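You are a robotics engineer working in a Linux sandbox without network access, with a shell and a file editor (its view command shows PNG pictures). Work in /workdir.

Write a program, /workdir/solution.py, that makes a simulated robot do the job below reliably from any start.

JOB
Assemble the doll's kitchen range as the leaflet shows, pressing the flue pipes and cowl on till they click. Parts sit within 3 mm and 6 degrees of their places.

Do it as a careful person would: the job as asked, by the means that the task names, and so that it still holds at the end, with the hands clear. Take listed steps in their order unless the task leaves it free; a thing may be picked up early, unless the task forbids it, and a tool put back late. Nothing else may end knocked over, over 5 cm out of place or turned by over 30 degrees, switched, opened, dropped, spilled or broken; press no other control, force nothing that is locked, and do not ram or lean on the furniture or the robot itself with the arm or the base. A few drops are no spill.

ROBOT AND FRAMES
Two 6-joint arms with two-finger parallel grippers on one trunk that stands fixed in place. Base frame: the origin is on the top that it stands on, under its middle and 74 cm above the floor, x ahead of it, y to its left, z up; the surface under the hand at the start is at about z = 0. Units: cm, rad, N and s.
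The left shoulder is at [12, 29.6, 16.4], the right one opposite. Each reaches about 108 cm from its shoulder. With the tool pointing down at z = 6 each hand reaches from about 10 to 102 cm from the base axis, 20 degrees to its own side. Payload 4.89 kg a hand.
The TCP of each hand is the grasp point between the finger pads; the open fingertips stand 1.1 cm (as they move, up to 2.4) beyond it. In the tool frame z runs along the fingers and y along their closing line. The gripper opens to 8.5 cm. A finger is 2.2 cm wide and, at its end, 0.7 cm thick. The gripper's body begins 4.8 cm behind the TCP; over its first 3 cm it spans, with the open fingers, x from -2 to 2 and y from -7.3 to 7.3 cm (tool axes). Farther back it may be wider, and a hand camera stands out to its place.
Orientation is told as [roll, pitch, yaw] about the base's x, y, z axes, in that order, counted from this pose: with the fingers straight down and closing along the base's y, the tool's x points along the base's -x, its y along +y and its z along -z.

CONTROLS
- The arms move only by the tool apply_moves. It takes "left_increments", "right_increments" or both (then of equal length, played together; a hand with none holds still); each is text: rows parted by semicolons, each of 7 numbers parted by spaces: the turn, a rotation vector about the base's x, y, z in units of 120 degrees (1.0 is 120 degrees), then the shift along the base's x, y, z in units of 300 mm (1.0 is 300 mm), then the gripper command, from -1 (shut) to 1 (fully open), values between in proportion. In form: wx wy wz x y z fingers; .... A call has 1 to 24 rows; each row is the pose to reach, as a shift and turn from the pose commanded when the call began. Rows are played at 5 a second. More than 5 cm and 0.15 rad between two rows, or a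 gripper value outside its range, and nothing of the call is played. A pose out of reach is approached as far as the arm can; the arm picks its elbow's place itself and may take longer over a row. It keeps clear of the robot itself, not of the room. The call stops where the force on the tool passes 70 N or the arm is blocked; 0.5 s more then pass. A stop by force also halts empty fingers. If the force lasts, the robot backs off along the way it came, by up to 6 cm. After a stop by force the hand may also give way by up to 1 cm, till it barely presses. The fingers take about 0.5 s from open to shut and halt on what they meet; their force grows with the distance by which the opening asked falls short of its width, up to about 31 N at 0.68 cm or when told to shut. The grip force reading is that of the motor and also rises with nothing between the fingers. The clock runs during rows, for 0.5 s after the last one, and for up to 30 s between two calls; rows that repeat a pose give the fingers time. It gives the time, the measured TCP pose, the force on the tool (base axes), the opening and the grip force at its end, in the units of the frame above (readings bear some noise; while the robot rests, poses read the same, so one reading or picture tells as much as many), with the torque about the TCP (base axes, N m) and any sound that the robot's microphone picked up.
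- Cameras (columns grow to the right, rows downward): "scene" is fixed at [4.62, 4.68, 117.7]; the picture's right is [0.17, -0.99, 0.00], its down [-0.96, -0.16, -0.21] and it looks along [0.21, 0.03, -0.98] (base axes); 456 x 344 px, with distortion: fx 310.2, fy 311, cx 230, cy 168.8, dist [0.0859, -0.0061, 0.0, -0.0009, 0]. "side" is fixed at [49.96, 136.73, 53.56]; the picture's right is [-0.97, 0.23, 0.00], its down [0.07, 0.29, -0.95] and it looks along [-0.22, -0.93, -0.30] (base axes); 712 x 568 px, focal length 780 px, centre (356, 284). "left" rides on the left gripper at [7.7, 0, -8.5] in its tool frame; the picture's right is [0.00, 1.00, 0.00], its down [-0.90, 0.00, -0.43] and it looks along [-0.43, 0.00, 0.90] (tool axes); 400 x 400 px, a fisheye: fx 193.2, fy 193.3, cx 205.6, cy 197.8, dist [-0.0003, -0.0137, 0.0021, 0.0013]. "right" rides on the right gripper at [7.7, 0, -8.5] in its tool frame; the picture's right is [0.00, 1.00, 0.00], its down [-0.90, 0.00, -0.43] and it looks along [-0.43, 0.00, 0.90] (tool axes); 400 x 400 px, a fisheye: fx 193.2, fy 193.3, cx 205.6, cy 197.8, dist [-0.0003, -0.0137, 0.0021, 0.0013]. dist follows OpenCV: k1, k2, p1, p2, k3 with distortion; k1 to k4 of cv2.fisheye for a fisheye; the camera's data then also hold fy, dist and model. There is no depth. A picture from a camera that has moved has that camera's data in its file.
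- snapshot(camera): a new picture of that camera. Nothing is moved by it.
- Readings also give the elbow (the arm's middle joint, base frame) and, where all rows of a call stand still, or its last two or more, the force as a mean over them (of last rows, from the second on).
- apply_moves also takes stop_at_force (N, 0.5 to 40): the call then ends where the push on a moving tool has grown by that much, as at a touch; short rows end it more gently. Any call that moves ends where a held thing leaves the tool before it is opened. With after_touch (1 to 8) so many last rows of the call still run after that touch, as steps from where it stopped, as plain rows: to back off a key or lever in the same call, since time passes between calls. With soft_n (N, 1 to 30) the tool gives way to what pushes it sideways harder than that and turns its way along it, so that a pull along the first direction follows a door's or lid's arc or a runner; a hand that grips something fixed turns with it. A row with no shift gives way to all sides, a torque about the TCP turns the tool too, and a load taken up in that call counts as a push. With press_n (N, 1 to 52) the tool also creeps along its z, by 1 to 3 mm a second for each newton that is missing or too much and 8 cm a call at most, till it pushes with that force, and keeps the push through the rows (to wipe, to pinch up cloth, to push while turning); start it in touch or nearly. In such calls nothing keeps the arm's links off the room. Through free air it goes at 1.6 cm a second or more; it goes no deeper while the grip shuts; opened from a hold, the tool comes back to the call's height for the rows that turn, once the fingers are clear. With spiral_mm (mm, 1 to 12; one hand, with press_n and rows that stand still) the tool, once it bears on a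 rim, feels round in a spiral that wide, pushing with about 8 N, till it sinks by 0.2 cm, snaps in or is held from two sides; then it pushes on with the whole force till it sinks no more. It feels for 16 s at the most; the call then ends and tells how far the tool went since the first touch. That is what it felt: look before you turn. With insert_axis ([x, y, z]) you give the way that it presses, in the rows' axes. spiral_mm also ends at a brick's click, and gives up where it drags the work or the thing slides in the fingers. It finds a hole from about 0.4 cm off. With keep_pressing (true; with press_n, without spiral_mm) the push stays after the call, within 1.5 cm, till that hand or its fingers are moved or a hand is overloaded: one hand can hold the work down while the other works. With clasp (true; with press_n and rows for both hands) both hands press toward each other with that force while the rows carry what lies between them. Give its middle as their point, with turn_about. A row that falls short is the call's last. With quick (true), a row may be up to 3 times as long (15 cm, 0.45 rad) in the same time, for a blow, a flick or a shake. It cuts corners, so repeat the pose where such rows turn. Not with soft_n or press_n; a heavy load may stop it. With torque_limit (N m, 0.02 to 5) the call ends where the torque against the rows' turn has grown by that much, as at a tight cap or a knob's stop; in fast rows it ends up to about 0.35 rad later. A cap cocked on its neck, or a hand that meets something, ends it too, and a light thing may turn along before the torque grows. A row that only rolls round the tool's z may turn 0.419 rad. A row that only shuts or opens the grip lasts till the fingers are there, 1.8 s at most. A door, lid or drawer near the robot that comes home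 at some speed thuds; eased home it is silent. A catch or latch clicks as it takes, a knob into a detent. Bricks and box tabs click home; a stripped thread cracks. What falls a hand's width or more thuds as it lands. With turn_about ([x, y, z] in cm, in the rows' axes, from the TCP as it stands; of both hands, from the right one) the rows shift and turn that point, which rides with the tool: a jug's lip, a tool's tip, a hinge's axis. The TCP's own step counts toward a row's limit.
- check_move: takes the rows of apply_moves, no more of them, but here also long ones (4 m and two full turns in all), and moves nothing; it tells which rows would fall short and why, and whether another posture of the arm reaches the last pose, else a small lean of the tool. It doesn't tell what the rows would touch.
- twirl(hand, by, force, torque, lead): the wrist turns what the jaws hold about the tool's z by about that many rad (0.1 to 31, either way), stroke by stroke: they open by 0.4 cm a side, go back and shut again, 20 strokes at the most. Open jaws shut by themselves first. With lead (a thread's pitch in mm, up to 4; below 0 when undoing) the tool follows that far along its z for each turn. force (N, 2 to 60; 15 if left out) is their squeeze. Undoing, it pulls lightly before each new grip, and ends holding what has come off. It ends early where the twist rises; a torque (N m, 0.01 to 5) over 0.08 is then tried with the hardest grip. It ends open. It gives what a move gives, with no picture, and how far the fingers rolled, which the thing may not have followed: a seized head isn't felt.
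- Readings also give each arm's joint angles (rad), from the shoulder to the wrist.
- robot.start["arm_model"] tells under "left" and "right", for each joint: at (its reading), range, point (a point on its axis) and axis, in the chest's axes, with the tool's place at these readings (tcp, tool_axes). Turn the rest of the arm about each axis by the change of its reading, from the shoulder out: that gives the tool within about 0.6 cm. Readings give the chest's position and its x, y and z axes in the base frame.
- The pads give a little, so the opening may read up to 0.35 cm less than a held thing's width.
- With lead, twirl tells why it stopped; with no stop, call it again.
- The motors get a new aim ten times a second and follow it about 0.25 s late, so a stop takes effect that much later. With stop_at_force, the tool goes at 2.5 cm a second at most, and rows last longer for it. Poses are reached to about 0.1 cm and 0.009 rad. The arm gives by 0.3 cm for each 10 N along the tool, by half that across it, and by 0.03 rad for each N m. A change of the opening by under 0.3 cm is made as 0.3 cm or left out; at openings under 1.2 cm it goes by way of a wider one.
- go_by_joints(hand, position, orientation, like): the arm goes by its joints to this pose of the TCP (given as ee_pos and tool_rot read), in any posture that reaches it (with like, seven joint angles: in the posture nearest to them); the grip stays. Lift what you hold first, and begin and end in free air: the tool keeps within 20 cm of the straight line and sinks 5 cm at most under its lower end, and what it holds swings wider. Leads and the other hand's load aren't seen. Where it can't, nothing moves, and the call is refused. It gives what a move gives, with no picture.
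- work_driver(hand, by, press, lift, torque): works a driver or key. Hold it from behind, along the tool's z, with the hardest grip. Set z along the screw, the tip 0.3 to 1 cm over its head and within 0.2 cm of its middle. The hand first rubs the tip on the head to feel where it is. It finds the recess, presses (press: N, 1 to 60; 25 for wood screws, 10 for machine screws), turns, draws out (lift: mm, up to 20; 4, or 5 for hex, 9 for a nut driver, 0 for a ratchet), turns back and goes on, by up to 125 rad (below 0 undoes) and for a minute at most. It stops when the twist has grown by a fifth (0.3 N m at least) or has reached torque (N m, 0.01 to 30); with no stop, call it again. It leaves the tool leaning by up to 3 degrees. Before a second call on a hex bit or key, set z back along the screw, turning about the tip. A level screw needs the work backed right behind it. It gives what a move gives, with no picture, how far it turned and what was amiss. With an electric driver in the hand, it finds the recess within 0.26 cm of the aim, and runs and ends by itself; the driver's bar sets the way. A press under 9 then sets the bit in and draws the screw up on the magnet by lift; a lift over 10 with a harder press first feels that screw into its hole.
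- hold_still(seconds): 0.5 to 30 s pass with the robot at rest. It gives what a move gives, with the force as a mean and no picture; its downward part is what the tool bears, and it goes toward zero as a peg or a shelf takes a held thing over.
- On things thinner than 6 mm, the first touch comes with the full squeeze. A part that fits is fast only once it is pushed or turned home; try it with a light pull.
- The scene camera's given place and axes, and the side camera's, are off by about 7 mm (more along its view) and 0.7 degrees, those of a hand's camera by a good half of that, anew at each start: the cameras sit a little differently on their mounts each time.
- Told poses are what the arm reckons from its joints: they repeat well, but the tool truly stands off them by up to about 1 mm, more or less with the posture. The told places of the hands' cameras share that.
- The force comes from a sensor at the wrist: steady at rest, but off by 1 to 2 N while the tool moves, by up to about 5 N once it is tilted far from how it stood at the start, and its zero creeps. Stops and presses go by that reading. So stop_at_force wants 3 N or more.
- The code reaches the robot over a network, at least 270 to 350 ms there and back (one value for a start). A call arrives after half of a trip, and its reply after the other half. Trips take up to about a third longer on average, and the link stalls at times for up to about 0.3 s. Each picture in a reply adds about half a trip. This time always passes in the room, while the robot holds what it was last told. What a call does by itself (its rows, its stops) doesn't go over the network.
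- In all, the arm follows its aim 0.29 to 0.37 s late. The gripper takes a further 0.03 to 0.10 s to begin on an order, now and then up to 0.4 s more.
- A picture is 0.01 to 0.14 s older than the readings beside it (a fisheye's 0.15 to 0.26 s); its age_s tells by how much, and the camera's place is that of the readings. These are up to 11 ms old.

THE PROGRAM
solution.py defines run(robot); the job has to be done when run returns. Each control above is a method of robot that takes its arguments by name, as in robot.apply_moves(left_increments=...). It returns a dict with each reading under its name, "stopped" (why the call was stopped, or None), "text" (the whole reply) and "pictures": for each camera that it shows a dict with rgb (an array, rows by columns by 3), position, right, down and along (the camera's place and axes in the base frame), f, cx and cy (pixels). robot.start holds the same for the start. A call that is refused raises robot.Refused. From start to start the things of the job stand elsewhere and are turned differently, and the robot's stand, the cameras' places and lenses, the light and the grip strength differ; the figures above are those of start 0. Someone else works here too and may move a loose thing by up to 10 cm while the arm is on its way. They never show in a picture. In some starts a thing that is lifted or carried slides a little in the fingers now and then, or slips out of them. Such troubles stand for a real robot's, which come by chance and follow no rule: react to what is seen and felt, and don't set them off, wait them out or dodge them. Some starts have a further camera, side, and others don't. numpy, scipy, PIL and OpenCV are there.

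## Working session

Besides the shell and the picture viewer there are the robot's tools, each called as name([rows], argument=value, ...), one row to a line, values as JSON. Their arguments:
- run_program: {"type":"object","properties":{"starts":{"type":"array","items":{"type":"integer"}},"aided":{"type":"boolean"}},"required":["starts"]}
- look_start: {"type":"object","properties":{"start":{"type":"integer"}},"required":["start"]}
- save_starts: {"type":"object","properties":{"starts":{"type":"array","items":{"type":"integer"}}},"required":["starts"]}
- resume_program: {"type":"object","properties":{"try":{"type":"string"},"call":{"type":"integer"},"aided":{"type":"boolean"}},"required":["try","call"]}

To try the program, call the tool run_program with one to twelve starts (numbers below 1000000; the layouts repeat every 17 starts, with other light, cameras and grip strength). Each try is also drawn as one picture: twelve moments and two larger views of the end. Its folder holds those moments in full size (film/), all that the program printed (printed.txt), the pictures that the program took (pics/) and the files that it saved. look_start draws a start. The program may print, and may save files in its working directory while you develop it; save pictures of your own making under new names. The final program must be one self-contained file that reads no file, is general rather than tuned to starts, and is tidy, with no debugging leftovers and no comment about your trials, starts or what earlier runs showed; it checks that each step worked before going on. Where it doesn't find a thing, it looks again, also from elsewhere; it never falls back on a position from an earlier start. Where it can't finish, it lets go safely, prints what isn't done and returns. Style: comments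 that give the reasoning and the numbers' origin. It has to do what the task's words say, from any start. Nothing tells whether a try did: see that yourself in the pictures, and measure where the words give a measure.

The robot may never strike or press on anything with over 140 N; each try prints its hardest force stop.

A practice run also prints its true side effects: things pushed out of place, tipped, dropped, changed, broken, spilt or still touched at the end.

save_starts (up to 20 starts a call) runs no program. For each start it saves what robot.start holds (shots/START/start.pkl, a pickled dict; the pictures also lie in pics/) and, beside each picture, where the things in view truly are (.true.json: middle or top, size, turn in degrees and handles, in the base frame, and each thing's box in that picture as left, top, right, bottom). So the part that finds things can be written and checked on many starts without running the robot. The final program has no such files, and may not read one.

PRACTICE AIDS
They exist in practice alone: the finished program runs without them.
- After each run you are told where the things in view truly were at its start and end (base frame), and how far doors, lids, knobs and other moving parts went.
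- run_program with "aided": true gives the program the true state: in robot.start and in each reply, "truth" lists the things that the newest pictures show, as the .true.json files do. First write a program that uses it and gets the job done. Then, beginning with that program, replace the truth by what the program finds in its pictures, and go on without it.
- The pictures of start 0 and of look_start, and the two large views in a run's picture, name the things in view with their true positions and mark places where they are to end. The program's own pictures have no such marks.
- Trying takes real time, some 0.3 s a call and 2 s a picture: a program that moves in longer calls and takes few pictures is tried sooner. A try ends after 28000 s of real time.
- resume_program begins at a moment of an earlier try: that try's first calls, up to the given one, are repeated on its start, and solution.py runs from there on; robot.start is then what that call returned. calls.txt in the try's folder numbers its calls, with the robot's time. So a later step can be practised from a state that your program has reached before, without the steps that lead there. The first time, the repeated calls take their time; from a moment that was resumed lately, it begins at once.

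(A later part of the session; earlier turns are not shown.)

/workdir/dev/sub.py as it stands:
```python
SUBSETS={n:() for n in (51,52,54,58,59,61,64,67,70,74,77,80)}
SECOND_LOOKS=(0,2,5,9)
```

```bash
cd /workdir; wc -l src/*.py dev/log.py dev/sub.py
```

```text
    92 src/10_maths.py
   172 src/20_shapes.py
   192 src/30_models.py
   264 src/40_robot.py
   192 src/50_space.py
   135 src/55_world.py
   165 src/60_sight.py
   270 src/65_find.py
   221 src/70_plan.py
   605 src/80_job.py
    65 dev/log.py
     2 dev/sub.py
  2375 total
```

```bash
cd /workdir; cat src/80_job.py | head -420
```

```text
# --------------------------------------------------------------------------
# Getting about and looking.
# --------------------------------------------------------------------------

# Views from 25 cm show about 20 cm of the table clearly; these cover it between the arms' feet and the leaflet.
CELLS = {"left": ((42, 40), (42, 20), (26, 20), (26, 40), (16, 54), (6, 24), (10, 2)),
         "right": ((42, 0), (42, -20), (42, -40), (26, -40), (26, -20), (6, -22), (26, 0))}
# Until they are found, the range, the leaflet and a door in a holder may be anywhere in these.
UNKNOWN = [(Shape([Box((14, 42), (-60, 75), (0, 10), "paper"),
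                   Box((0, 20), (-60, 75), (0, 34), "paper", pose([49, 0, 0], about(Y, 36)))], step=20), np.eye(4))]
STANDING_DOOR = Shape([Box((11.1, 13.5), (21, 29), (0, 5.8), "cream")], step=1)
LIKELY = 0.33  # the merit of a part that is seen from near by; other things stay under it


def difference(part, a, b):
    """Distance and angle between two poses of a part, but for the turns that make no difference to it."""
    distance = np.linalg.norm(apply(a, part.shape.centre) - apply(b, part.shape.centre))
    if part.order == ROUND:
        return distance, angle(a[:3, 2], b[:3, 2])
    return distance, min(gap(a @ spin, b)[1] for spin in part.turns)


class Scout:
    def __init__(self, robot):
        self.world, self.parts = World(), kit()
        self.arms = [Arm(robot, "left"), Arm(robot, "right")]  # the one that is out comes first
        self.arms[0].other, self.arms[1].other = self.arms[::-1]

    def obstacles(self):
        if self.world.range is None:
            return self.world.things() + UNKNOWN
        return self.world.things() + [(STANDING_DOOR, self.world.board)] * ("oven door" not in self.world.met)

    def rise(self, arm):
        """Out into the open. Where no way seems free, a place is misjudged, and up is the safest."""
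        for end in itertools.chain(exits(arm, arm.aim, self.obstacles()), [shifted(arm.aim, HOVER * Z)]):
            if end is arm.aim:
                return
            if arm.can_play([end]):
                arm.line(end, 0.8)
                return
        raise Trouble(f"the {arm.name} arm can't get clear")

    def way_to(self, arm, target):
        """Rises, and gives the rows from there to a pose, or None."""
        self.rise(arm)
        return next(filter(arm.can_play, ways_to(arm, target, self.obstacles())), None)

    def travel(self, arm, target):
        rows = self.way_to(arm, target)
        if rows is None:
            raise Trouble(f"no free way was found for the {arm.name} arm")
        arm.play(rows)

    def park(self, arm):
        if gap(arm.aim, arm.parked)[0] > 1:
            self.travel(arm, arm.parked)

    def use(self, arm):
        """One arm works at a time, and the other waits out of its way."""
        self.park(arm.other)
        self.arms = [arm, arm.other]

    def spread_jaws(self, arm, opening):
        """Opens or shuts the empty jaws, higher up if they would meet something here."""
        if abs(opening - arm.opening) < 0.1:
            return
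        self.rise(arm)
        for up in range(0, 9, 2):
            at = shifted(arm.aim, up * Z)
            if all(is_clear(self.obstacles(), hand_shape(round(w, 1)), at, 0.6) for w in np.linspace(arm.width, opening, 5)):
                break
        if up:
            arm.line(at)
        arm.set_jaws(opening)

    def look(self, arms, point, distance, toward=Z):
        """A picture of a point by the first arm that can take one, as a list."""
        for arm in arms:
            for tool in itertools.islice(viewpoints(arm, np.array(point, float), distance, unit(toward), self.obstacles()), 3):
                self.use(arm)
                self.spread_jaws(arm, WIDE)  # so they hide the least
                rows = self.way_to(arm, tool)
                if rows:
                    arm.play(rows)
                    return [Picture(arm)]
        return []

    def scan(self, arm):
        return [picture for x, y in CELLS[arm.name] for picture in self.look([arm], (x, y, 1), 25)]

    def calibrate(self, arm):
        """The cameras sit up to 1 cm off their told places. Five views of the range show by how much."""
        world = self.world
        pictures = [picture for toward in ((0, 0, 1), (-0.7, 0.2, 1), (0, 0.8, 1), (0.7, -0.2, 1), (0, -0.8, 1))
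                    for picture in self.look([arm], apply(world.range, 7 * Z), 16, toward)]
        at, found = fit(RANGE, world.range, leeway((1, 1, 0.05), (0.1, 0.1, 2)), pictures, [], (12, 10, 8, 6, 5, 4, 3, 2, 2), arm)
        note("calibrated", arm.name, found, len(pictures), at[:3, 3])
        if found < 0.45:
            raise Trouble("the range's edges were not made out")
        world.place_range(at)
        world.board = world.range

    def get_bearings(self):
        world = self.world = World()
        left, right = sorted(self.arms, key=lambda arm: arm.name)
        pictures = self.scan(left)
        at = find_range(pictures)
        if at is None:
            pictures += self.scan(right)
            at = find_range(pictures)
        if at is None:
            raise Trouble("the range was not found")
        world.board = world.range = at
        self.calibrate(left)
        self.calibrate(right)
        identify(self.parts, pictures + self.scan(right), world)

    def see_range(self, pictures, guess, others, roughly=False):
        """The range's pose in these pictures, and the share of its outline that is found."""
        things = [(part.shape, guess @ at) for part, at in self.world.fitted.items()] + others
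        if roughly:
            return fit(RANGE, guess, leeway((1, 1, 0.05), (0.1, 0.1, 3)), pictures, things, (14, 10, 8, 6, 4, 3, 2, 2))
        return fit(RANGE, guess, leeway((0.12, 0.12, 0.05), (0.1, 0.1, 0.4)), pictures, things)

    def refit_range(self, pictures, others):
        """The range's pose anew: it may have been moved, and the arm's error changes with its posture."""
        world, before = self.world, self.world.range
        at, found = self.see_range(pictures, before, others)
        for guess in (before, find_range(pictures)) if pictures and found < 0.55 else ():
            if guess is not None:
                wide = self.see_range(pictures, guess, others, roughly=True)
                at, found = wide if wide[1] > found + 0.1 else (at, found)
        note("range", found, twist(world.range, at, RANGE.centre))
        if found < 0.35:
            return before
        world.place_range(at)
        if gap(at, before)[0] > 1.5:
            raise Trouble("the range has been moved")
        return at

    def make_out(self, part, pictures):
        """The merit and pose of a part, if it is about where it is thought to be."""
        world, guess = self.world, self.world.loose[part]
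        if world.holder_of(part, guess):
            return in_holder(part, guess, pictures, world, -0.2)
        if world.is_propped(part, guess) or apply(guess, part.shape.skin)[:, 2].min() > 3:  # it is at or on the range
            at, found = fit(part.plain.shape, guess, leeway((0.2, 0.15, 0.04), (3, 1, 4)), pictures, world.things(part.shape), (5, 4, 3, 2, 2))
            if found > 0.48:
                return found, spun(part, at, pictures)
        score, at = recognise(part, apply(guess, part.shape.centre), pictures, world)
        if score < LIKELY and not is_clear([(RANGE, world.range)], part.shape, guess, 0.7):
            at, score = fit(part.plain.shape, guess, leeway(0.15, 3), pictures, world.things(part.shape))
            score -= EDGES_ALONE
        return (score, None) if at is None else (score, spun(part, at, pictures))

    def inspect(self, part):
        """Looks at a part from near by until two results agree. Tells whether it is there."""
        world, pictures = self.world, []
        for bearing in (20, 140, 260, 80):
            before = world.loose[part]
            toward = about(Z, bearing) @ about(Y, 25) @ Z
            if world.is_propped(part, before):
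                toward = world.way_out(part, before) + 0.6 * toward - 0.4 * Z
            pictures += self.look(self.arms, apply(before, part.shape.centre), 17, toward)
            score, at = self.make_out(part, pictures)
            note("inspect", part.name, score, at is not None and difference(part, at, before))
            if score < LIKELY:
                return False
            world.loose[part] = at
            distance, degrees = difference(part, at, before)
            if distance < 0.5 and degrees < (4 if part.wires else 10) and len(pictures) > 2 * bool(part.wires):
                break
        return True

    def find(self, part):
        """Makes sure where a part lies: where it was, else about there, else anywhere on the table."""
        world = self.world
        if part in world.loose:
            if self.inspect(part):
                return
            point = apply(world.loose.pop(part), part.shape.centre)
            identify([part], self.look(self.arms, point, 24) + self.look(self.arms, point, 24, (0.5, 0.3, 1)), world)
            note("search near", part.name, part in world.loose)
            if part in world.loose and self.inspect(part):
                return
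        world.loose.pop(part, None)
        pictures = [picture for arm in list(self.arms) for picture in self.scan(arm)]
        world.loose = {p: at for p, at in world.loose.items() if world.holder_of(p, at)}
        identify([p for p in self.parts if p not in world.fitted and p not in world.loose], pictures, world)
        note("search all", [p.name for p in self.parts if p not in world.fitted and p not in world.loose])
        if part not in world.loose or not self.inspect(part):
            raise Stuck(f"the {part.name} was not found")


# --------------------------------------------------------------------------
# The job.
# --------------------------------------------------------------------------

SECOND_LOOKS = (1, 4, 8, 12)  # after so many misses, a held part is looked at from the side


class Job(Scout):
    def __init__(self, robot):
        super().__init__(robot)
        self.short = set()  # the parts that were let go before they were home

    # ---- Measuring what is held, and where it goes

    def host_of(self, part):
        return next((p for p in self.world.fitted if p.name == part.host), None)

    def seat_of(self, part):
        """A part's place in the range, centred on its host as that really sits."""
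        host = self.host_of(part)
        return np.array(part.seat) if host is None else apply(self.world.fitted[host], np.subtract(part.seat, host.seat))

    def locate(self, host, picture, part):
        """The range's frame as the thing that takes a held part gives it: a fitted part or the
        range itself. Seen in one picture with the held part, the arm's own error drops out."""
        world, arm = self.world, picture.arm
        load = [(part.plain.shape, arm.tool @ arm.load[1])]
        frame = self.refit_range([picture], load)
        if host is None:
            return frame
        shape, seated = host.plain.shape, world.fitted[host]
        guess = frame @ (pose(seated[:3, 3]) if host.plain.order == ROUND else seated)
        at, found = fit(shape, guess, leeway((0.08, 0.08, 0.02), (0.1, 0.1, 0.4)), [picture], world.things(host.shape) + load)
        note("host", found, twist(guess, at, shape.centre))
        return (at if found > 0.4 else guess) @ inverse(pose(host.seat))

    def measure_load(self, move):
        """Takes a picture of the held part, and measures how it sits between the pads."""
        arm, part = move.arm, move.grasp.part
        move.check_grip()
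        picture = Picture(arm)
        at, found = move.fit_held([picture], [])
        note("load", found, twist(arm.tool @ move.held, at, part.shape.centre))
        arm.load = part, inverse(arm.tool) @ at
        return picture

    def side_view(self, arm, things):
        """A picture of a held part by the other hand, past the fingers and well towards the pads' faces, as a list."""
        helper, shape, at = arm.other, arm.load[0].plain.shape, arm.tool @ arm.load[1]
        point, skin, closing = apply(at, shape.centre), apply(at, shape.skin), arm.tool[:3, 1]

        def is_good(tool):
            eye = apply(tool, helper.mount[:3, 3])
            hidden = first_hits(things, eye, unit(skin - eye))[0] < np.linalg.norm(skin - eye, axis=1)
            return abs(unit(point - eye) @ closing) > 0.45 and hidden.mean() < 0.65

        def strain(tool):
            return np.abs(helper.kinematics.solve(tool)[1:5] - AT_EASE).sum()

        towards = [unit(about(Z, a) @ unit(closing * (1, 1, 0)) + 0.6 * Z) for a in (-35, 35, 145, 215)]
        tools = [tool for toward in towards for tool in itertools.islice(viewpoints(helper, point, 18, toward, self.obstacles()), 8)]
        self.spread_jaws(helper, WIDE)
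        for tool in itertools.islice(filter(is_good, sorted(tools, key=strain)), 2):
            rows, start = self.way_to(helper, tool), helper.aim
            if rows:
                helper.play(rows)
                picture = Picture(helper)
                helper.play(rows[::-1] + [start] * 2)
                return [picture]
        return []

    def has_slid(self, move, picture):
        """The pads fix a part across their faces; along them it may slide down and swing. The hand's own
        camera looks along the pads and hardly shows that, so without a side view it has to be very plain."""
        arm, part, world = move.arm, move.grasp.part, self.world
        hand, load = (picture.hand, arm.tool), (part.plain.shape, arm.tool @ arm.load[1])
        things = world.fixed() + [hand]
        sides = self.side_view(arm, things)
        for side in sides:  # the two arms err differently, and the range shows by how much
            own, other = (self.see_range([p], world.range, [hand, load])[0] for p in (picture, side))
            side.tool = own @ inverse(other) @ side.tool
        at, found = move.fit_held([picture] + sides, things)
        slid, better = move.fit_slid([picture] + sides, things)
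        note("side", len(sides), found, twist(arm.tool @ move.held, at, part.shape.centre), better, twist(arm.tool @ move.held, slid, part.shape.centre),
             "SLID" * (better >= max(found + (0.05 if sides else 0.15), 0.45)))
        if better < max(found + (0.05 if sides else 0.15), 0.45):
            return False
        move.held = inverse(arm.tool) @ slid
        arm.load = part, move.held
        return True

    # ---- Handling parts

    def take(self, move):
        arm, grasp, world = move.arm, move.grasp, self.world
        part, pinch, start = grasp.part, grasp.pinch, move.start
        back = way_back(start @ grasp.tool, world.way_out(part, start))
        hover = shifted(start @ grasp.tool, HOVER * back)
        self.use(arm)
        self.spread_jaws(arm, WIDE if is_clear(self.obstacles(), hand_shape(8.5), hover, 1.0) else pinch.width + pinch.room)
        self.travel(arm, hover)
        picture, shape, things = Picture(arm), part.plain.shape, world.things(part.shape)
        at, found = fit(shape, start, leeway((0.15, 0.15, 0.04), (0.7, 0.7, 3)), [picture], things)
        score = merit(part, at, found, [picture], world)
        note("hover", found, score, twist(start, at, shape.centre))
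        if found < 0.3 or score < 0.2 and found < 0.5:
            if picture.shows(apply(start, shape.centre), things):
                raise Trouble(f"the {part.name} is no longer there")
            at = start
        world.loose[part], tool = at, at @ grasp.tool
        arm.opening = pinch.width + pinch.room
        arm.line(shifted(tool, 3.4 * back))
        arm.home_in(shifted(tool, 2.8 * back), -0.6 * back)
        touched = arm.feel(-back, 2.8, 5)
        note("down", touched, twist(tool, arm.tool, np.zeros(3)), arm.force)
        if (arm.tool[:3, 3] - tool[:3, 3]) @ back > 0.25:
            raise Trouble(f"the fingers met something on their way to the {part.name}")
        if touched:
            arm.line(shifted(arm.aim, 0.08 * back))
        arm.set_jaws(0)
        note("shut", arm.width, pinch.width, arm.force)
        if not -0.4 < arm.width - pinch.width < 0.35 or arm.width < 0.12:
            raise Trouble(f"the {part.name} was not gripped")
        # Shutting has centred the part and turned its faces to the pads.
        slip = twist(np.eye(4), inverse(arm.tool) @ tool, np.zeros(3)) * (1, 0, 1, 0, 1, 0)
        move.held = twisted(np.eye(4), slip, np.zeros(3)) @ inverse(grasp.tool)
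        move.start = world.loose.pop(part)
        arm.load = part, move.held
        if world.is_propped(part, at):
            arm.line(shifted(arm.aim, 1.2 * world.way_out(part, at)), 0.4)
        self.rise(arm)
        move.check_grip()

    def let_go(self, move, out=Z):
        arm = move.arm
        arm.set_jaws(move.grasp.opening)
        arm.load = None
        end = shifted(arm.aim, HOVER * way_back(arm.aim, out))
        if arm.can_play([end]):
            arm.play(straight(arm.aim, between(arm.aim, end, 0.4), 0.3) + straight(between(arm.aim, end, 0.4), end, 1.0) + [end])

    def set_down(self, move, back=False):
        """Lowers the held part onto the end of its move, or back onto its start, and leaves it there."""
        arm, part, world = move.arm, move.grasp.part, self.world
        place = move.start if back else world.range @ move.end
        out, lead = world.way_out(part, place), HOVER - 0.6 if back else 1.5
        self.travel(arm, shifted(place @ inverse(arm.load[1]), HOVER * out))
        if not back:
            picture = self.measure_load(move)
            if out[2] < 1:  # a propped door is let go just short of the wall, and tips against it
                frame = self.locate(None, picture, part)
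                place = shifted(frame @ move.end, 0.12 * np.sign(out[1]) * frame[:3, 1])
        for offset in probes(0.06 * X, 0.06 * Y, 9 if world.holder_of(part, place) else 1):
            goal = shifted(place, offset) @ inverse(arm.load[1])
            arm.home_in(shifted(goal, lead * out), -0.6 * out)
            touched = arm.feel(-out, lead + 0.15, 3, (0, 1.5))
            note("set down", touched, twist(goal, arm.tool, np.zeros(3)), arm.force)
            if (arm.tool[:3, 3] - goal[:3, 3]) @ out < SLOT_DEPTH / 2:
                break
        world.loose[part] = place
        self.let_go(move, out)

    def ease_in(self, move):
        """Brings the held part to its seat along a straight way. Where it meets a rim, it is
        drawn back and tried a little to the side. Tells how far it stays from the way's end."""
        arm, part, world = move.arm, move.grasp.part, self.world
        out, travel = world.range[:3, :3] @ part.out, part.travel - move.grasp.pinch.short
        if part.out[2]:
            offsets, beyond = probes(part.play * X, part.play * Y, 13 if part.is_door else 9), 0.25
        else:  # the pan is carried just above the floor, and has more play that way
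            offsets, beyond = probes(0.13 * Z, 0.08 * Y, 9) + 0.08 * Z, 0
        self.travel(arm, shifted(world.range @ move.end @ inverse(arm.load[1]), (travel + part.lead) * out + 0.25 * Z))
        untried = list(offsets)
        for count in range(len(offsets) + 4):
            picture = self.measure_load(move)
            if count in SECOND_LOOKS and self.has_slid(move, picture):
                untried = list(offsets)
            if not untried:
                break
            frame, offset = self.locate(self.host_of(part), picture, part), untried.pop(0)
            goal = frame @ shifted(move.end, offset) @ inverse(arm.load[1])

            def left():
                return (arm.tool[:3, 3] - goal[:3, 3]) @ out

            arm.home_in(shifted(goal, (travel + 0.25) * out), -0.35 * out)
            entry = twist(shifted(goal, (travel + 0.25) * out), arm.tool, np.zeros(3))
            touched = arm.feel(-out, travel + 0.25 + beyond, 3.5, (0.7, 0.75))
            note("probe", offset, touched, left(), entry, twist(goal, arm.tool, np.zeros(3)), arm.force, arm.width)
            if part.clicks and 0.55 < left() < PIN:  # on the pin's chamfer, which wants a firmer push
                before = left()
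                arm.line(shifted(arm.aim, -0.25 * out), 0.1)
                if left() < before - 0.1:
                    touched = arm.feel(-out, 0.8, 3.5, (0.8, 0))
                note("leant", touched, left(), arm.force)
            # A pipe stops at its catch. A door or the pan is guided after 1.2 cm, and can be pushed from there.
            if touched and left() < 0.55 if part.clicks else left() < 0.22 or part.push and travel - left() > 1.2:
                return left()
            arm.line(shifted(arm.aim, (travel + part.lead - left()) * out), 0.6)
        raise Trouble(f"the {part.name} did not go in")

    def insert(self, move):
        arm, part = move.arm, move.grasp.part
        clicks, left = arm.clicks, self.ease_in(move) + move.grasp.pinch.short
        if part.clicks and arm.clicks == clicks:
            self.press(arm, Z, 32)
        self.world.fitted[part] = pose(self.seat_of(part))
        falls = part.tipped[1] > 0.5  # so the coal does, which has more play than the task allows
        if arm.clicks == clicks if part.clicks else part.push and left > 0.15 or falls:
            self.short.add(part)
        self.let_go(move)

    def press(self, arm, out, force):
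        """Pushes till it clicks or up to a force, by 6 N a step: the arm gives 0.3 cm for each 10 N."""
        start, rest, clicks = arm.tool, arm.force, arm.clicks
        for _ in range(8):
            arm.line(shifted(arm.aim, -0.2 * out), 0.1)
            gone = (start[:3, 3] - arm.tool[:3, 3]) @ out
            note("press", gone, arm.force - rest, arm.clicks - clicks, arm.width)
            if arm.clicks > clicks or (arm.force - rest) @ out > force or arm.load and gone > 0.6:
                break
        arm.line(arm.tool)

    def reach_with_tips(self, part, tips, lead, rolls):
        """Brings the shut fingertips to a stretch before a point of the range. Gives the arm and its pose at the point."""
```

```bash
cd /workdir; sed -n 420,620p src/80_job.py; cat dev/log.py dev/sub.py
```

```text
        """Brings the shut fingertips to a stretch before a point of the range. Gives the arm and its pose at the point."""
        world = self.world
        for arm, roll in itertools.product(self.arms, rolls):
            tool = world.range @ pose(tips + finger_tip(0) * Z, about(Z, roll) @ DOWN)
            start = shifted(tool, world.range[:3, :3] @ lead)
            if all(can_stand(arm, end, 0, self.obstacles()) for end in (tool, start)) and is_clear(self.obstacles(), hand_shape(0.0), start, 0.3):
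                self.use(arm)
                self.spread_jaws(arm, 0)
                seated = world.fitted[part]
                world.fitted[part] = shifted(seated, lead - 0.5 * unit(lead))  # it may stand out as far as this
                try:
                    self.travel(arm, shifted(start, 0.2 * Z))
                finally:
                    world.fitted[part] = seated
                arm.home_in(start, -0.2 * Z)
                return arm, tool
        raise Trouble(f"the {part.name} can't be reached")

    def push_home(self, part):
        """Pushes a part the rest of its way with the shut fingertips. Tells whether it got there."""
        out, lead = self.world.range[:3, :3] @ part.out, 1.2 if part.clicks else part.travel - 0.6
        rolls = (0, 180, 90, 270, 45, 135, 225, 315)[:8 if part.clicks else 2]
        arm, tool = self.reach_with_tips(part, self.seat_of(part) + part.push, lead * np.array(part.out), rolls)
        clicks, touched = arm.clicks, arm.feel(-out, lead + 0.4, 4, (0, 1.0))
        if touched and (part.clicks or (arm.tool[:3, 3] - tool[:3, 3]) @ out > 0.25):
            self.press(arm, out, 32 if part.clicks else 12)
        left = (arm.tool[:3, 3] - tool[:3, 3]) @ out
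        note("push", touched, left, arm.force)
        arm.line(shifted(arm.aim, 1.0 * out))
        return arm.clicks > clicks or touched and abs(left) < 0.25

    def rub(self, part):
        """Moves a part round in its seat with the shut fingertips on its top, in a spiral that dies away.
        It drops off a rim that it stands on, and the sides that it meets leave it in their middle."""
        arm, tool = self.reach_with_tips(part, self.seat_of(part) + part.top * Z, 1.2 * Z, (90, 270) if part.seat[1] > 0 else (0, 180))
        if not arm.feel(-Z, 1.6, 3, (0, 1.6)):
            return False
        middle = shifted(tool, (arm.tool[2, 3] - tool[2, 3] - 0.13) * Z)  # the arm gives, and presses with 4 N
        widest = part.play + 0.3
        radii = np.concatenate([np.linspace(0, widest, 4), np.linspace(widest, 0.12, 32), (0, 0)])
        arm.play([shifted(middle, radius * about(Z, 45 * i) @ X) for i, radius in enumerate(radii)])
        arm.line(shifted(arm.aim, 0.5 * Z), 0.25)
        touched = arm.feel(-Z, 1.0, 3, (1, 0))
        left = arm.tool[2, 3] - tool[2, 3]
        note("rub", touched, middle[2, 3] + 0.13 - tool[2, 3], left)
        arm.line(shifted(arm.aim, 1.0 * Z))
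        return touched and abs(left) < 0.25

    def shove(self, part):
        """Pushes a part that can't be taken out of its corner, with the fingertips just above the ground."""
        world = self.world
        arm, tool, shift = next(shoves(part, world, self.arms), (None,) * 3)
        if arm is None:
            raise Stuck(f"the {part.name} can't be taken")
        self.use(arm)
        self.spread_jaws(arm, 0)
        self.travel(arm, shifted(tool, HOVER * Z))
        arm.line(shifted(tool, 1.2 * Z))
        if arm.feel(-Z, 1.6, 3, (0, 1.0)):
            arm.line(shifted(arm.aim, 0.12 * Z))
        begun = arm.tool[:3, 3]
        touched = arm.feel(unit(shift), np.linalg.norm(shift), 8, (0, 0))
        note("shove", part.name, begun[2] - tool[2, 3], touched, arm.tool[:3, 3] - begun, arm.force)
        at = world.loose[part]
        world.loose[part] = world.laid(part.shape, at[:3, :3], apply(at, part.shape.centre) + arm.tool[:3, 3] - begun - 0.5 * unit(shift))
        arm.line(shifted(arm.aim, 1.0 * Z - 0.5 * unit(shift)), 0.5)

    # ---- Checking and mending

    def check(self, part):
        """Looks at a part that was let go in the range, and tells whether it sits in its place."""
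        world, shape = self.world, part.plain.shape
        towards = ((-0.8, 0.4, 1), (-0.25, -0.4, 1), (-1, -0.2, 0.8), (0.3, 0.4, 1))[:4 if part.wires else 2]
        point = apply(world.range, np.add(part.seat, part.shape.centre))
        pictures = [p for toward in towards for p in self.look(self.arms, point, 15, world.range[:3, :3] @ toward)]
        frame = self.refit_range(pictures, [])
        seat, things = frame @ pose(self.seat_of(part)), world.things(part.shape)
        at, found = fit(shape, seat, leeway((0.12, 0.12, 0.04), (0.2, 0.2, 2)), pictures, things)
        free, better = max((fit(shape, shifted(seat, up * Z), leeway(0.3, 6), pictures, things, (6, 4, 3, 2, 2)) for up in (0, 0.35)),
                           key=lambda result: result[1])
        note("check", part.name, found, twist(seat, spun(part, at, pictures), shape.centre), better, twist(seat, free, shape.centre))
        if max(found, better) < 0.42:
            return False
        at = spun(part, free if better > found + 0.1 else at, pictures)
        world.fitted[part] = inverse(frame) @ at
        # The task allows 3 mm and 6 degrees, and the pictures are good to 0.5 mm and 1.5 degrees.
        return np.all(np.less(difference(part, at, seat), (0.25, 3.8)))

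    def settle_in(self, part):
        """Sees to it that a part that was let go in the range sits in its place. If it
        doesn't, and pushing or rubbing doesn't help, it counts as loose again."""
        remedy = self.push_home if part.push else self.rub if part.top else None
        if part not in self.short and (self.check(part) or part.clicks):
            return True
        for last in (False, True) if remedy else ():
            felt, seen = remedy(part), self.check(part)
            if felt and seen or last and (felt or seen and not part.clicks):
                self.short.discard(part)
                return True
        self.short.discard(part)
        self.world.loose[part] = self.world.range @ self.world.fitted.pop(part)
        return False

    def clear_hand(self, move):
        """After a step that went wrong: a part that is still held goes back to where it was."""
        arm, world = self.arms[0], self.world
        self.park(arm.other)
        if arm.load:
            part, at = arm.load[0], arm.tool @ arm.load[1]
            middle = apply(at, part.shape.centre)
            if arm.width > 0.12 and gap(at, move.start)[0] > 0.5:
                self.set_down(move, back=True)
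            elif arm.width > 0.12:
                world.loose[part] = at
            elif np.linalg.norm((apply(inverse(world.range), middle) - part.seat - part.shape.centre)[:2]) < 0.7:
                world.fitted[part] = pose(self.seat_of(part))  # it may have dropped into its place
                self.short |= {part} if part.push or part.top else set()
            else:
                world.loose[part] = world.laid(part.shape, at[:3, :3], middle * (1, 1, 0) + 2 * Z)
            arm.load = None
        if arm.opening == 0 and arm.width > 0.12:
            arm.set_jaws(max(1.3, arm.width + GAPE))

    def fit_part(self, part):
        """Moves a part, and looks what has come of it, until it sits in its place."""
        world, shunned, move = self.world, [], None
        troubles = [Trouble(f"the {part.name} did not stay in its place")]
        for _ in range(16):
            try:
                self.clear_hand(move)
                if part in world.fitted and self.settle_in(part):
                    return
                self.find(part)
                move = plan_move(part, world, self.arms, shunned)
                if move is None:
                    self.shove(part)
                    continue
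                note("move", part.name, move.arm.name, move.final, move.grasp.pinch.point, move.grasp.cost,
                     angle((move.start @ move.grasp.tool)[:3, 2], -Z), angle((move.end @ move.grasp.tool)[:3, 2], -Z))
                shunned += [move.grasp, move.arm]
                self.take(move)
                if move.final:
                    self.insert(move)
                else:
                    self.set_down(move)
            except Trouble as trouble:
                troubles.append(trouble)
                note("trouble", str(trouble))
                if sum(isinstance(each, Stuck) for each in troubles) == 3:
                    break
        self.clear_hand(move)
        raise troubles[-1]

    def withdraw(self):
        """Leaves the hands clear. A part that is still held is lowered onto whatever is under it."""
        for arm in self.arms:
            if arm.load:
                arm.feel(-Z, arm.tool[2, 3], 3)
                arm.set_jaws(max(1.3, arm.width + GAPE))
                arm.load = None
            self.park(arm)


def probes(first, second, count):
    """Offsets to the side, the nearest first, so close that one of them finds an opening with these two plays."""
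    grid = 1.3 * np.array(list(itertools.product(range(-3, 4), repeat=2))) @ (first, second)
    return grid[np.argsort(np.linalg.norm(grid * (1, 1.1, 1), axis=1), kind="stable")[:count]]


def run(robot):
    job, done = Job(robot), []
    try:
        try:
            job.get_bearings()
        except Trouble:
            job.get_bearings()  # something may have been moved between the pictures
        for part in job.parts:
            job.fit_part(part)
            done.append(part)
        print("The range is assembled.")
    except Trouble as trouble:
        print(f"Stopped, since {trouble}. Not done:", ", ".join(part.name for part in job.parts if part not in done))
    try:
        job.withdraw()
    except Trouble as trouble:
        print(f"The hands may not be clear, since {trouble}.")

# ---- development only
import pickle,time,re,traceback
_S=dict(job=None,shots=[],truth={},t=0)
def _f(v):
    if isinstance(v,(bool,np.bool_,str)) or v is None: return str(v)
    if isinstance(v,np.ndarray) and v.shape==(6,): return '[%.2f %.2f %.2f|%.1f %.1f %.1f]'%(*v[:3],*np.degrees(v[3:]))
    if isinstance(v,(tuple,list,np.ndarray)): return '('+' '.join(_f(x) for x in v)+')'
    return '%.2f'%v if isinstance(v,(float,np.floating)) else str(v)
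def note(*a): print('%4d p%d c%d'%(_S['t'],len(_S['shots'])-1,_S.get('calls',0)),' '.join(_f(v) for v in a),flush=True,file=_L)
_L=open('log.txt','w'); _T=open('trace.txt','w')
def trace(m): print(_S['t'],_f(m),file=_T,flush=True)
class _Robot:
    def __init__(s,r): s.r=r; s.start=r.start; s.Refused=r.Refused
    def apply_moves(s,**k):
        r=s.r.apply_moves(**k); _S['t']=r['time']; _S['calls']=_S.get('calls',0)+1
        l=[l for l in r['text'].split('\n') if re.search('sound|click|heard|thud',l)]
        if l: note('SOUND',l)
        if 'out of reach' in r['text']: note('SHORT',[l for l in r['text'].split('\n') if 'out of reach' in l])
        if r['stopped'] and 'force on the tool changed' not in r['stopped']: note('STOP',r['stopped'])
        return r
    def check_move(s,**k):
        r=s.r.check_move(**k); _S['calls']=_S.get('calls',0)+1
        if 'fall short' in r['text']: note('CANNOT',r['text'][:200].replace('\n',' '))
        return r
    def snapshot(s,camera):
        r=s.r.snapshot(camera=camera); _S['last']=r; _S['calls']=_S.get('calls',0)+1
        for t in r.get('truth') or []: _S['truth'][t['name']]=t
        return r
_P=open('shots.pkl','wb')
_init=Picture.__init__
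def _picture(self,arm):
    _init(self,arm); j=_S['job']; w=j.world; d=dict(_S['last']['pictures'][arm.name]); d['png']=cv2.imencode('.png',d.pop('rgb'))[1]
    d.update(tag=traceback.extract_stack()[-2].name+'<'+'<'.join(f.name for f in traceback.extract_stack()[-3:-6:-1]),hand=arm.name,tool=arm.tool,width=arm.width,truth=dict(_S['truth']),mount=arm.mount,range=w.range,board=w.board,other=(arm.other.tool,arm.other.width,arm.other.load and (arm.other.load[0].name,arm.other.load[1])),
             loose={p.name:a for p,a in w.loose.items()},fitted={p.name:a for p,a in w.fitted.items()},load=arm.load and (arm.load[0].name,arm.load[1]))
    _S['shots'].append(d); pickle.dump(d,_P); _P.flush()
    N={'grate':'fire grate','coal':'glowing coal heap','fire door':'fire door panel','oven door':'oven door panel','hob':'hob plate','cover':'hotplate cover','pot':'stew pot','lid':'stew pot lid','kettle':'tiny kettle','long pipe':'long flue pipe','brass pipe':'brass flue pipe','cowl':'flue cowl'}
    now={t['name']:t for t in _S['last'].get('truth') or []}
    if arm.load and N.get(arm.load[0].name,arm.load[0].name) in now:
        p=arm.load[0]; t=now[N.get(p.name,p.name)]; at=arm.tool@arm.load[1]
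        note('   TRUTH held',np.array(t['centre'])-apply(at,p.shape.centre),'tool',(np.array(t['centre'])-apply(at,p.shape.centre))@arm.tool[:3,:3],'tilt',t['tilt'],int(round(angle(at[:3,2],Z))))
    if 'check' in d['tag'] and w.fitted and 'check' in _S['shots'][-2]['tag']:
        p=list(w.fitted)[-1]; t=now.get(N.get(p.name,p.name))
        if t: note('   TRUTH seat',np.array(t['centre'])-apply(w.range,np.add(p.seat,p.shape.centre)),'yaw',t['yaw'],'tilt',t['tilt'])
Picture.__init__=_picture
_jinit=Job.__init__
def _job(self,robot): _jinit(self,robot); _S['job']=self
Job.__init__=_job
_run=run
def _quick(robot,names):
    job=Job(robot); job.get_bearings(); note('found',[p.name for p in job.parts if p not in job.world.loose])
    for p in job.parts:
        if names and p.name not in names or p.host and p.host not in [q.name for q in job.world.fitted]: continue
        t=_S['t']
        try: job.fit_part(p); note('DONE',p.name,_S['t']-t)
        except Exception as e:
            note('FAILED',p.name,repr(e) if isinstance(e,Trouble) else traceback.format_exc()); print('FAILED',p.name,repr(e)[:100])
            if job.arms[0].load: break
    job.withdraw()
def run(robot):
    import os
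    n=int(os.getcwd().split('start')[1].split('_')[0]) if 'start' in os.getcwd() else -1
    try: _quick(_Robot(robot),SUBSETS[n]) if n in SUBSETS else _run(_Robot(robot))
    except Exception: print(traceback.format_exc()[-600:]); note(traceback.format_exc())
    finally: note('end; cpu',time.process_time())
SUBSETS={n:() for n in (51,52,54,58,59,61,64,67,70,74,77,80)}
SECOND_LOOKS=(0,2,5,9)
```

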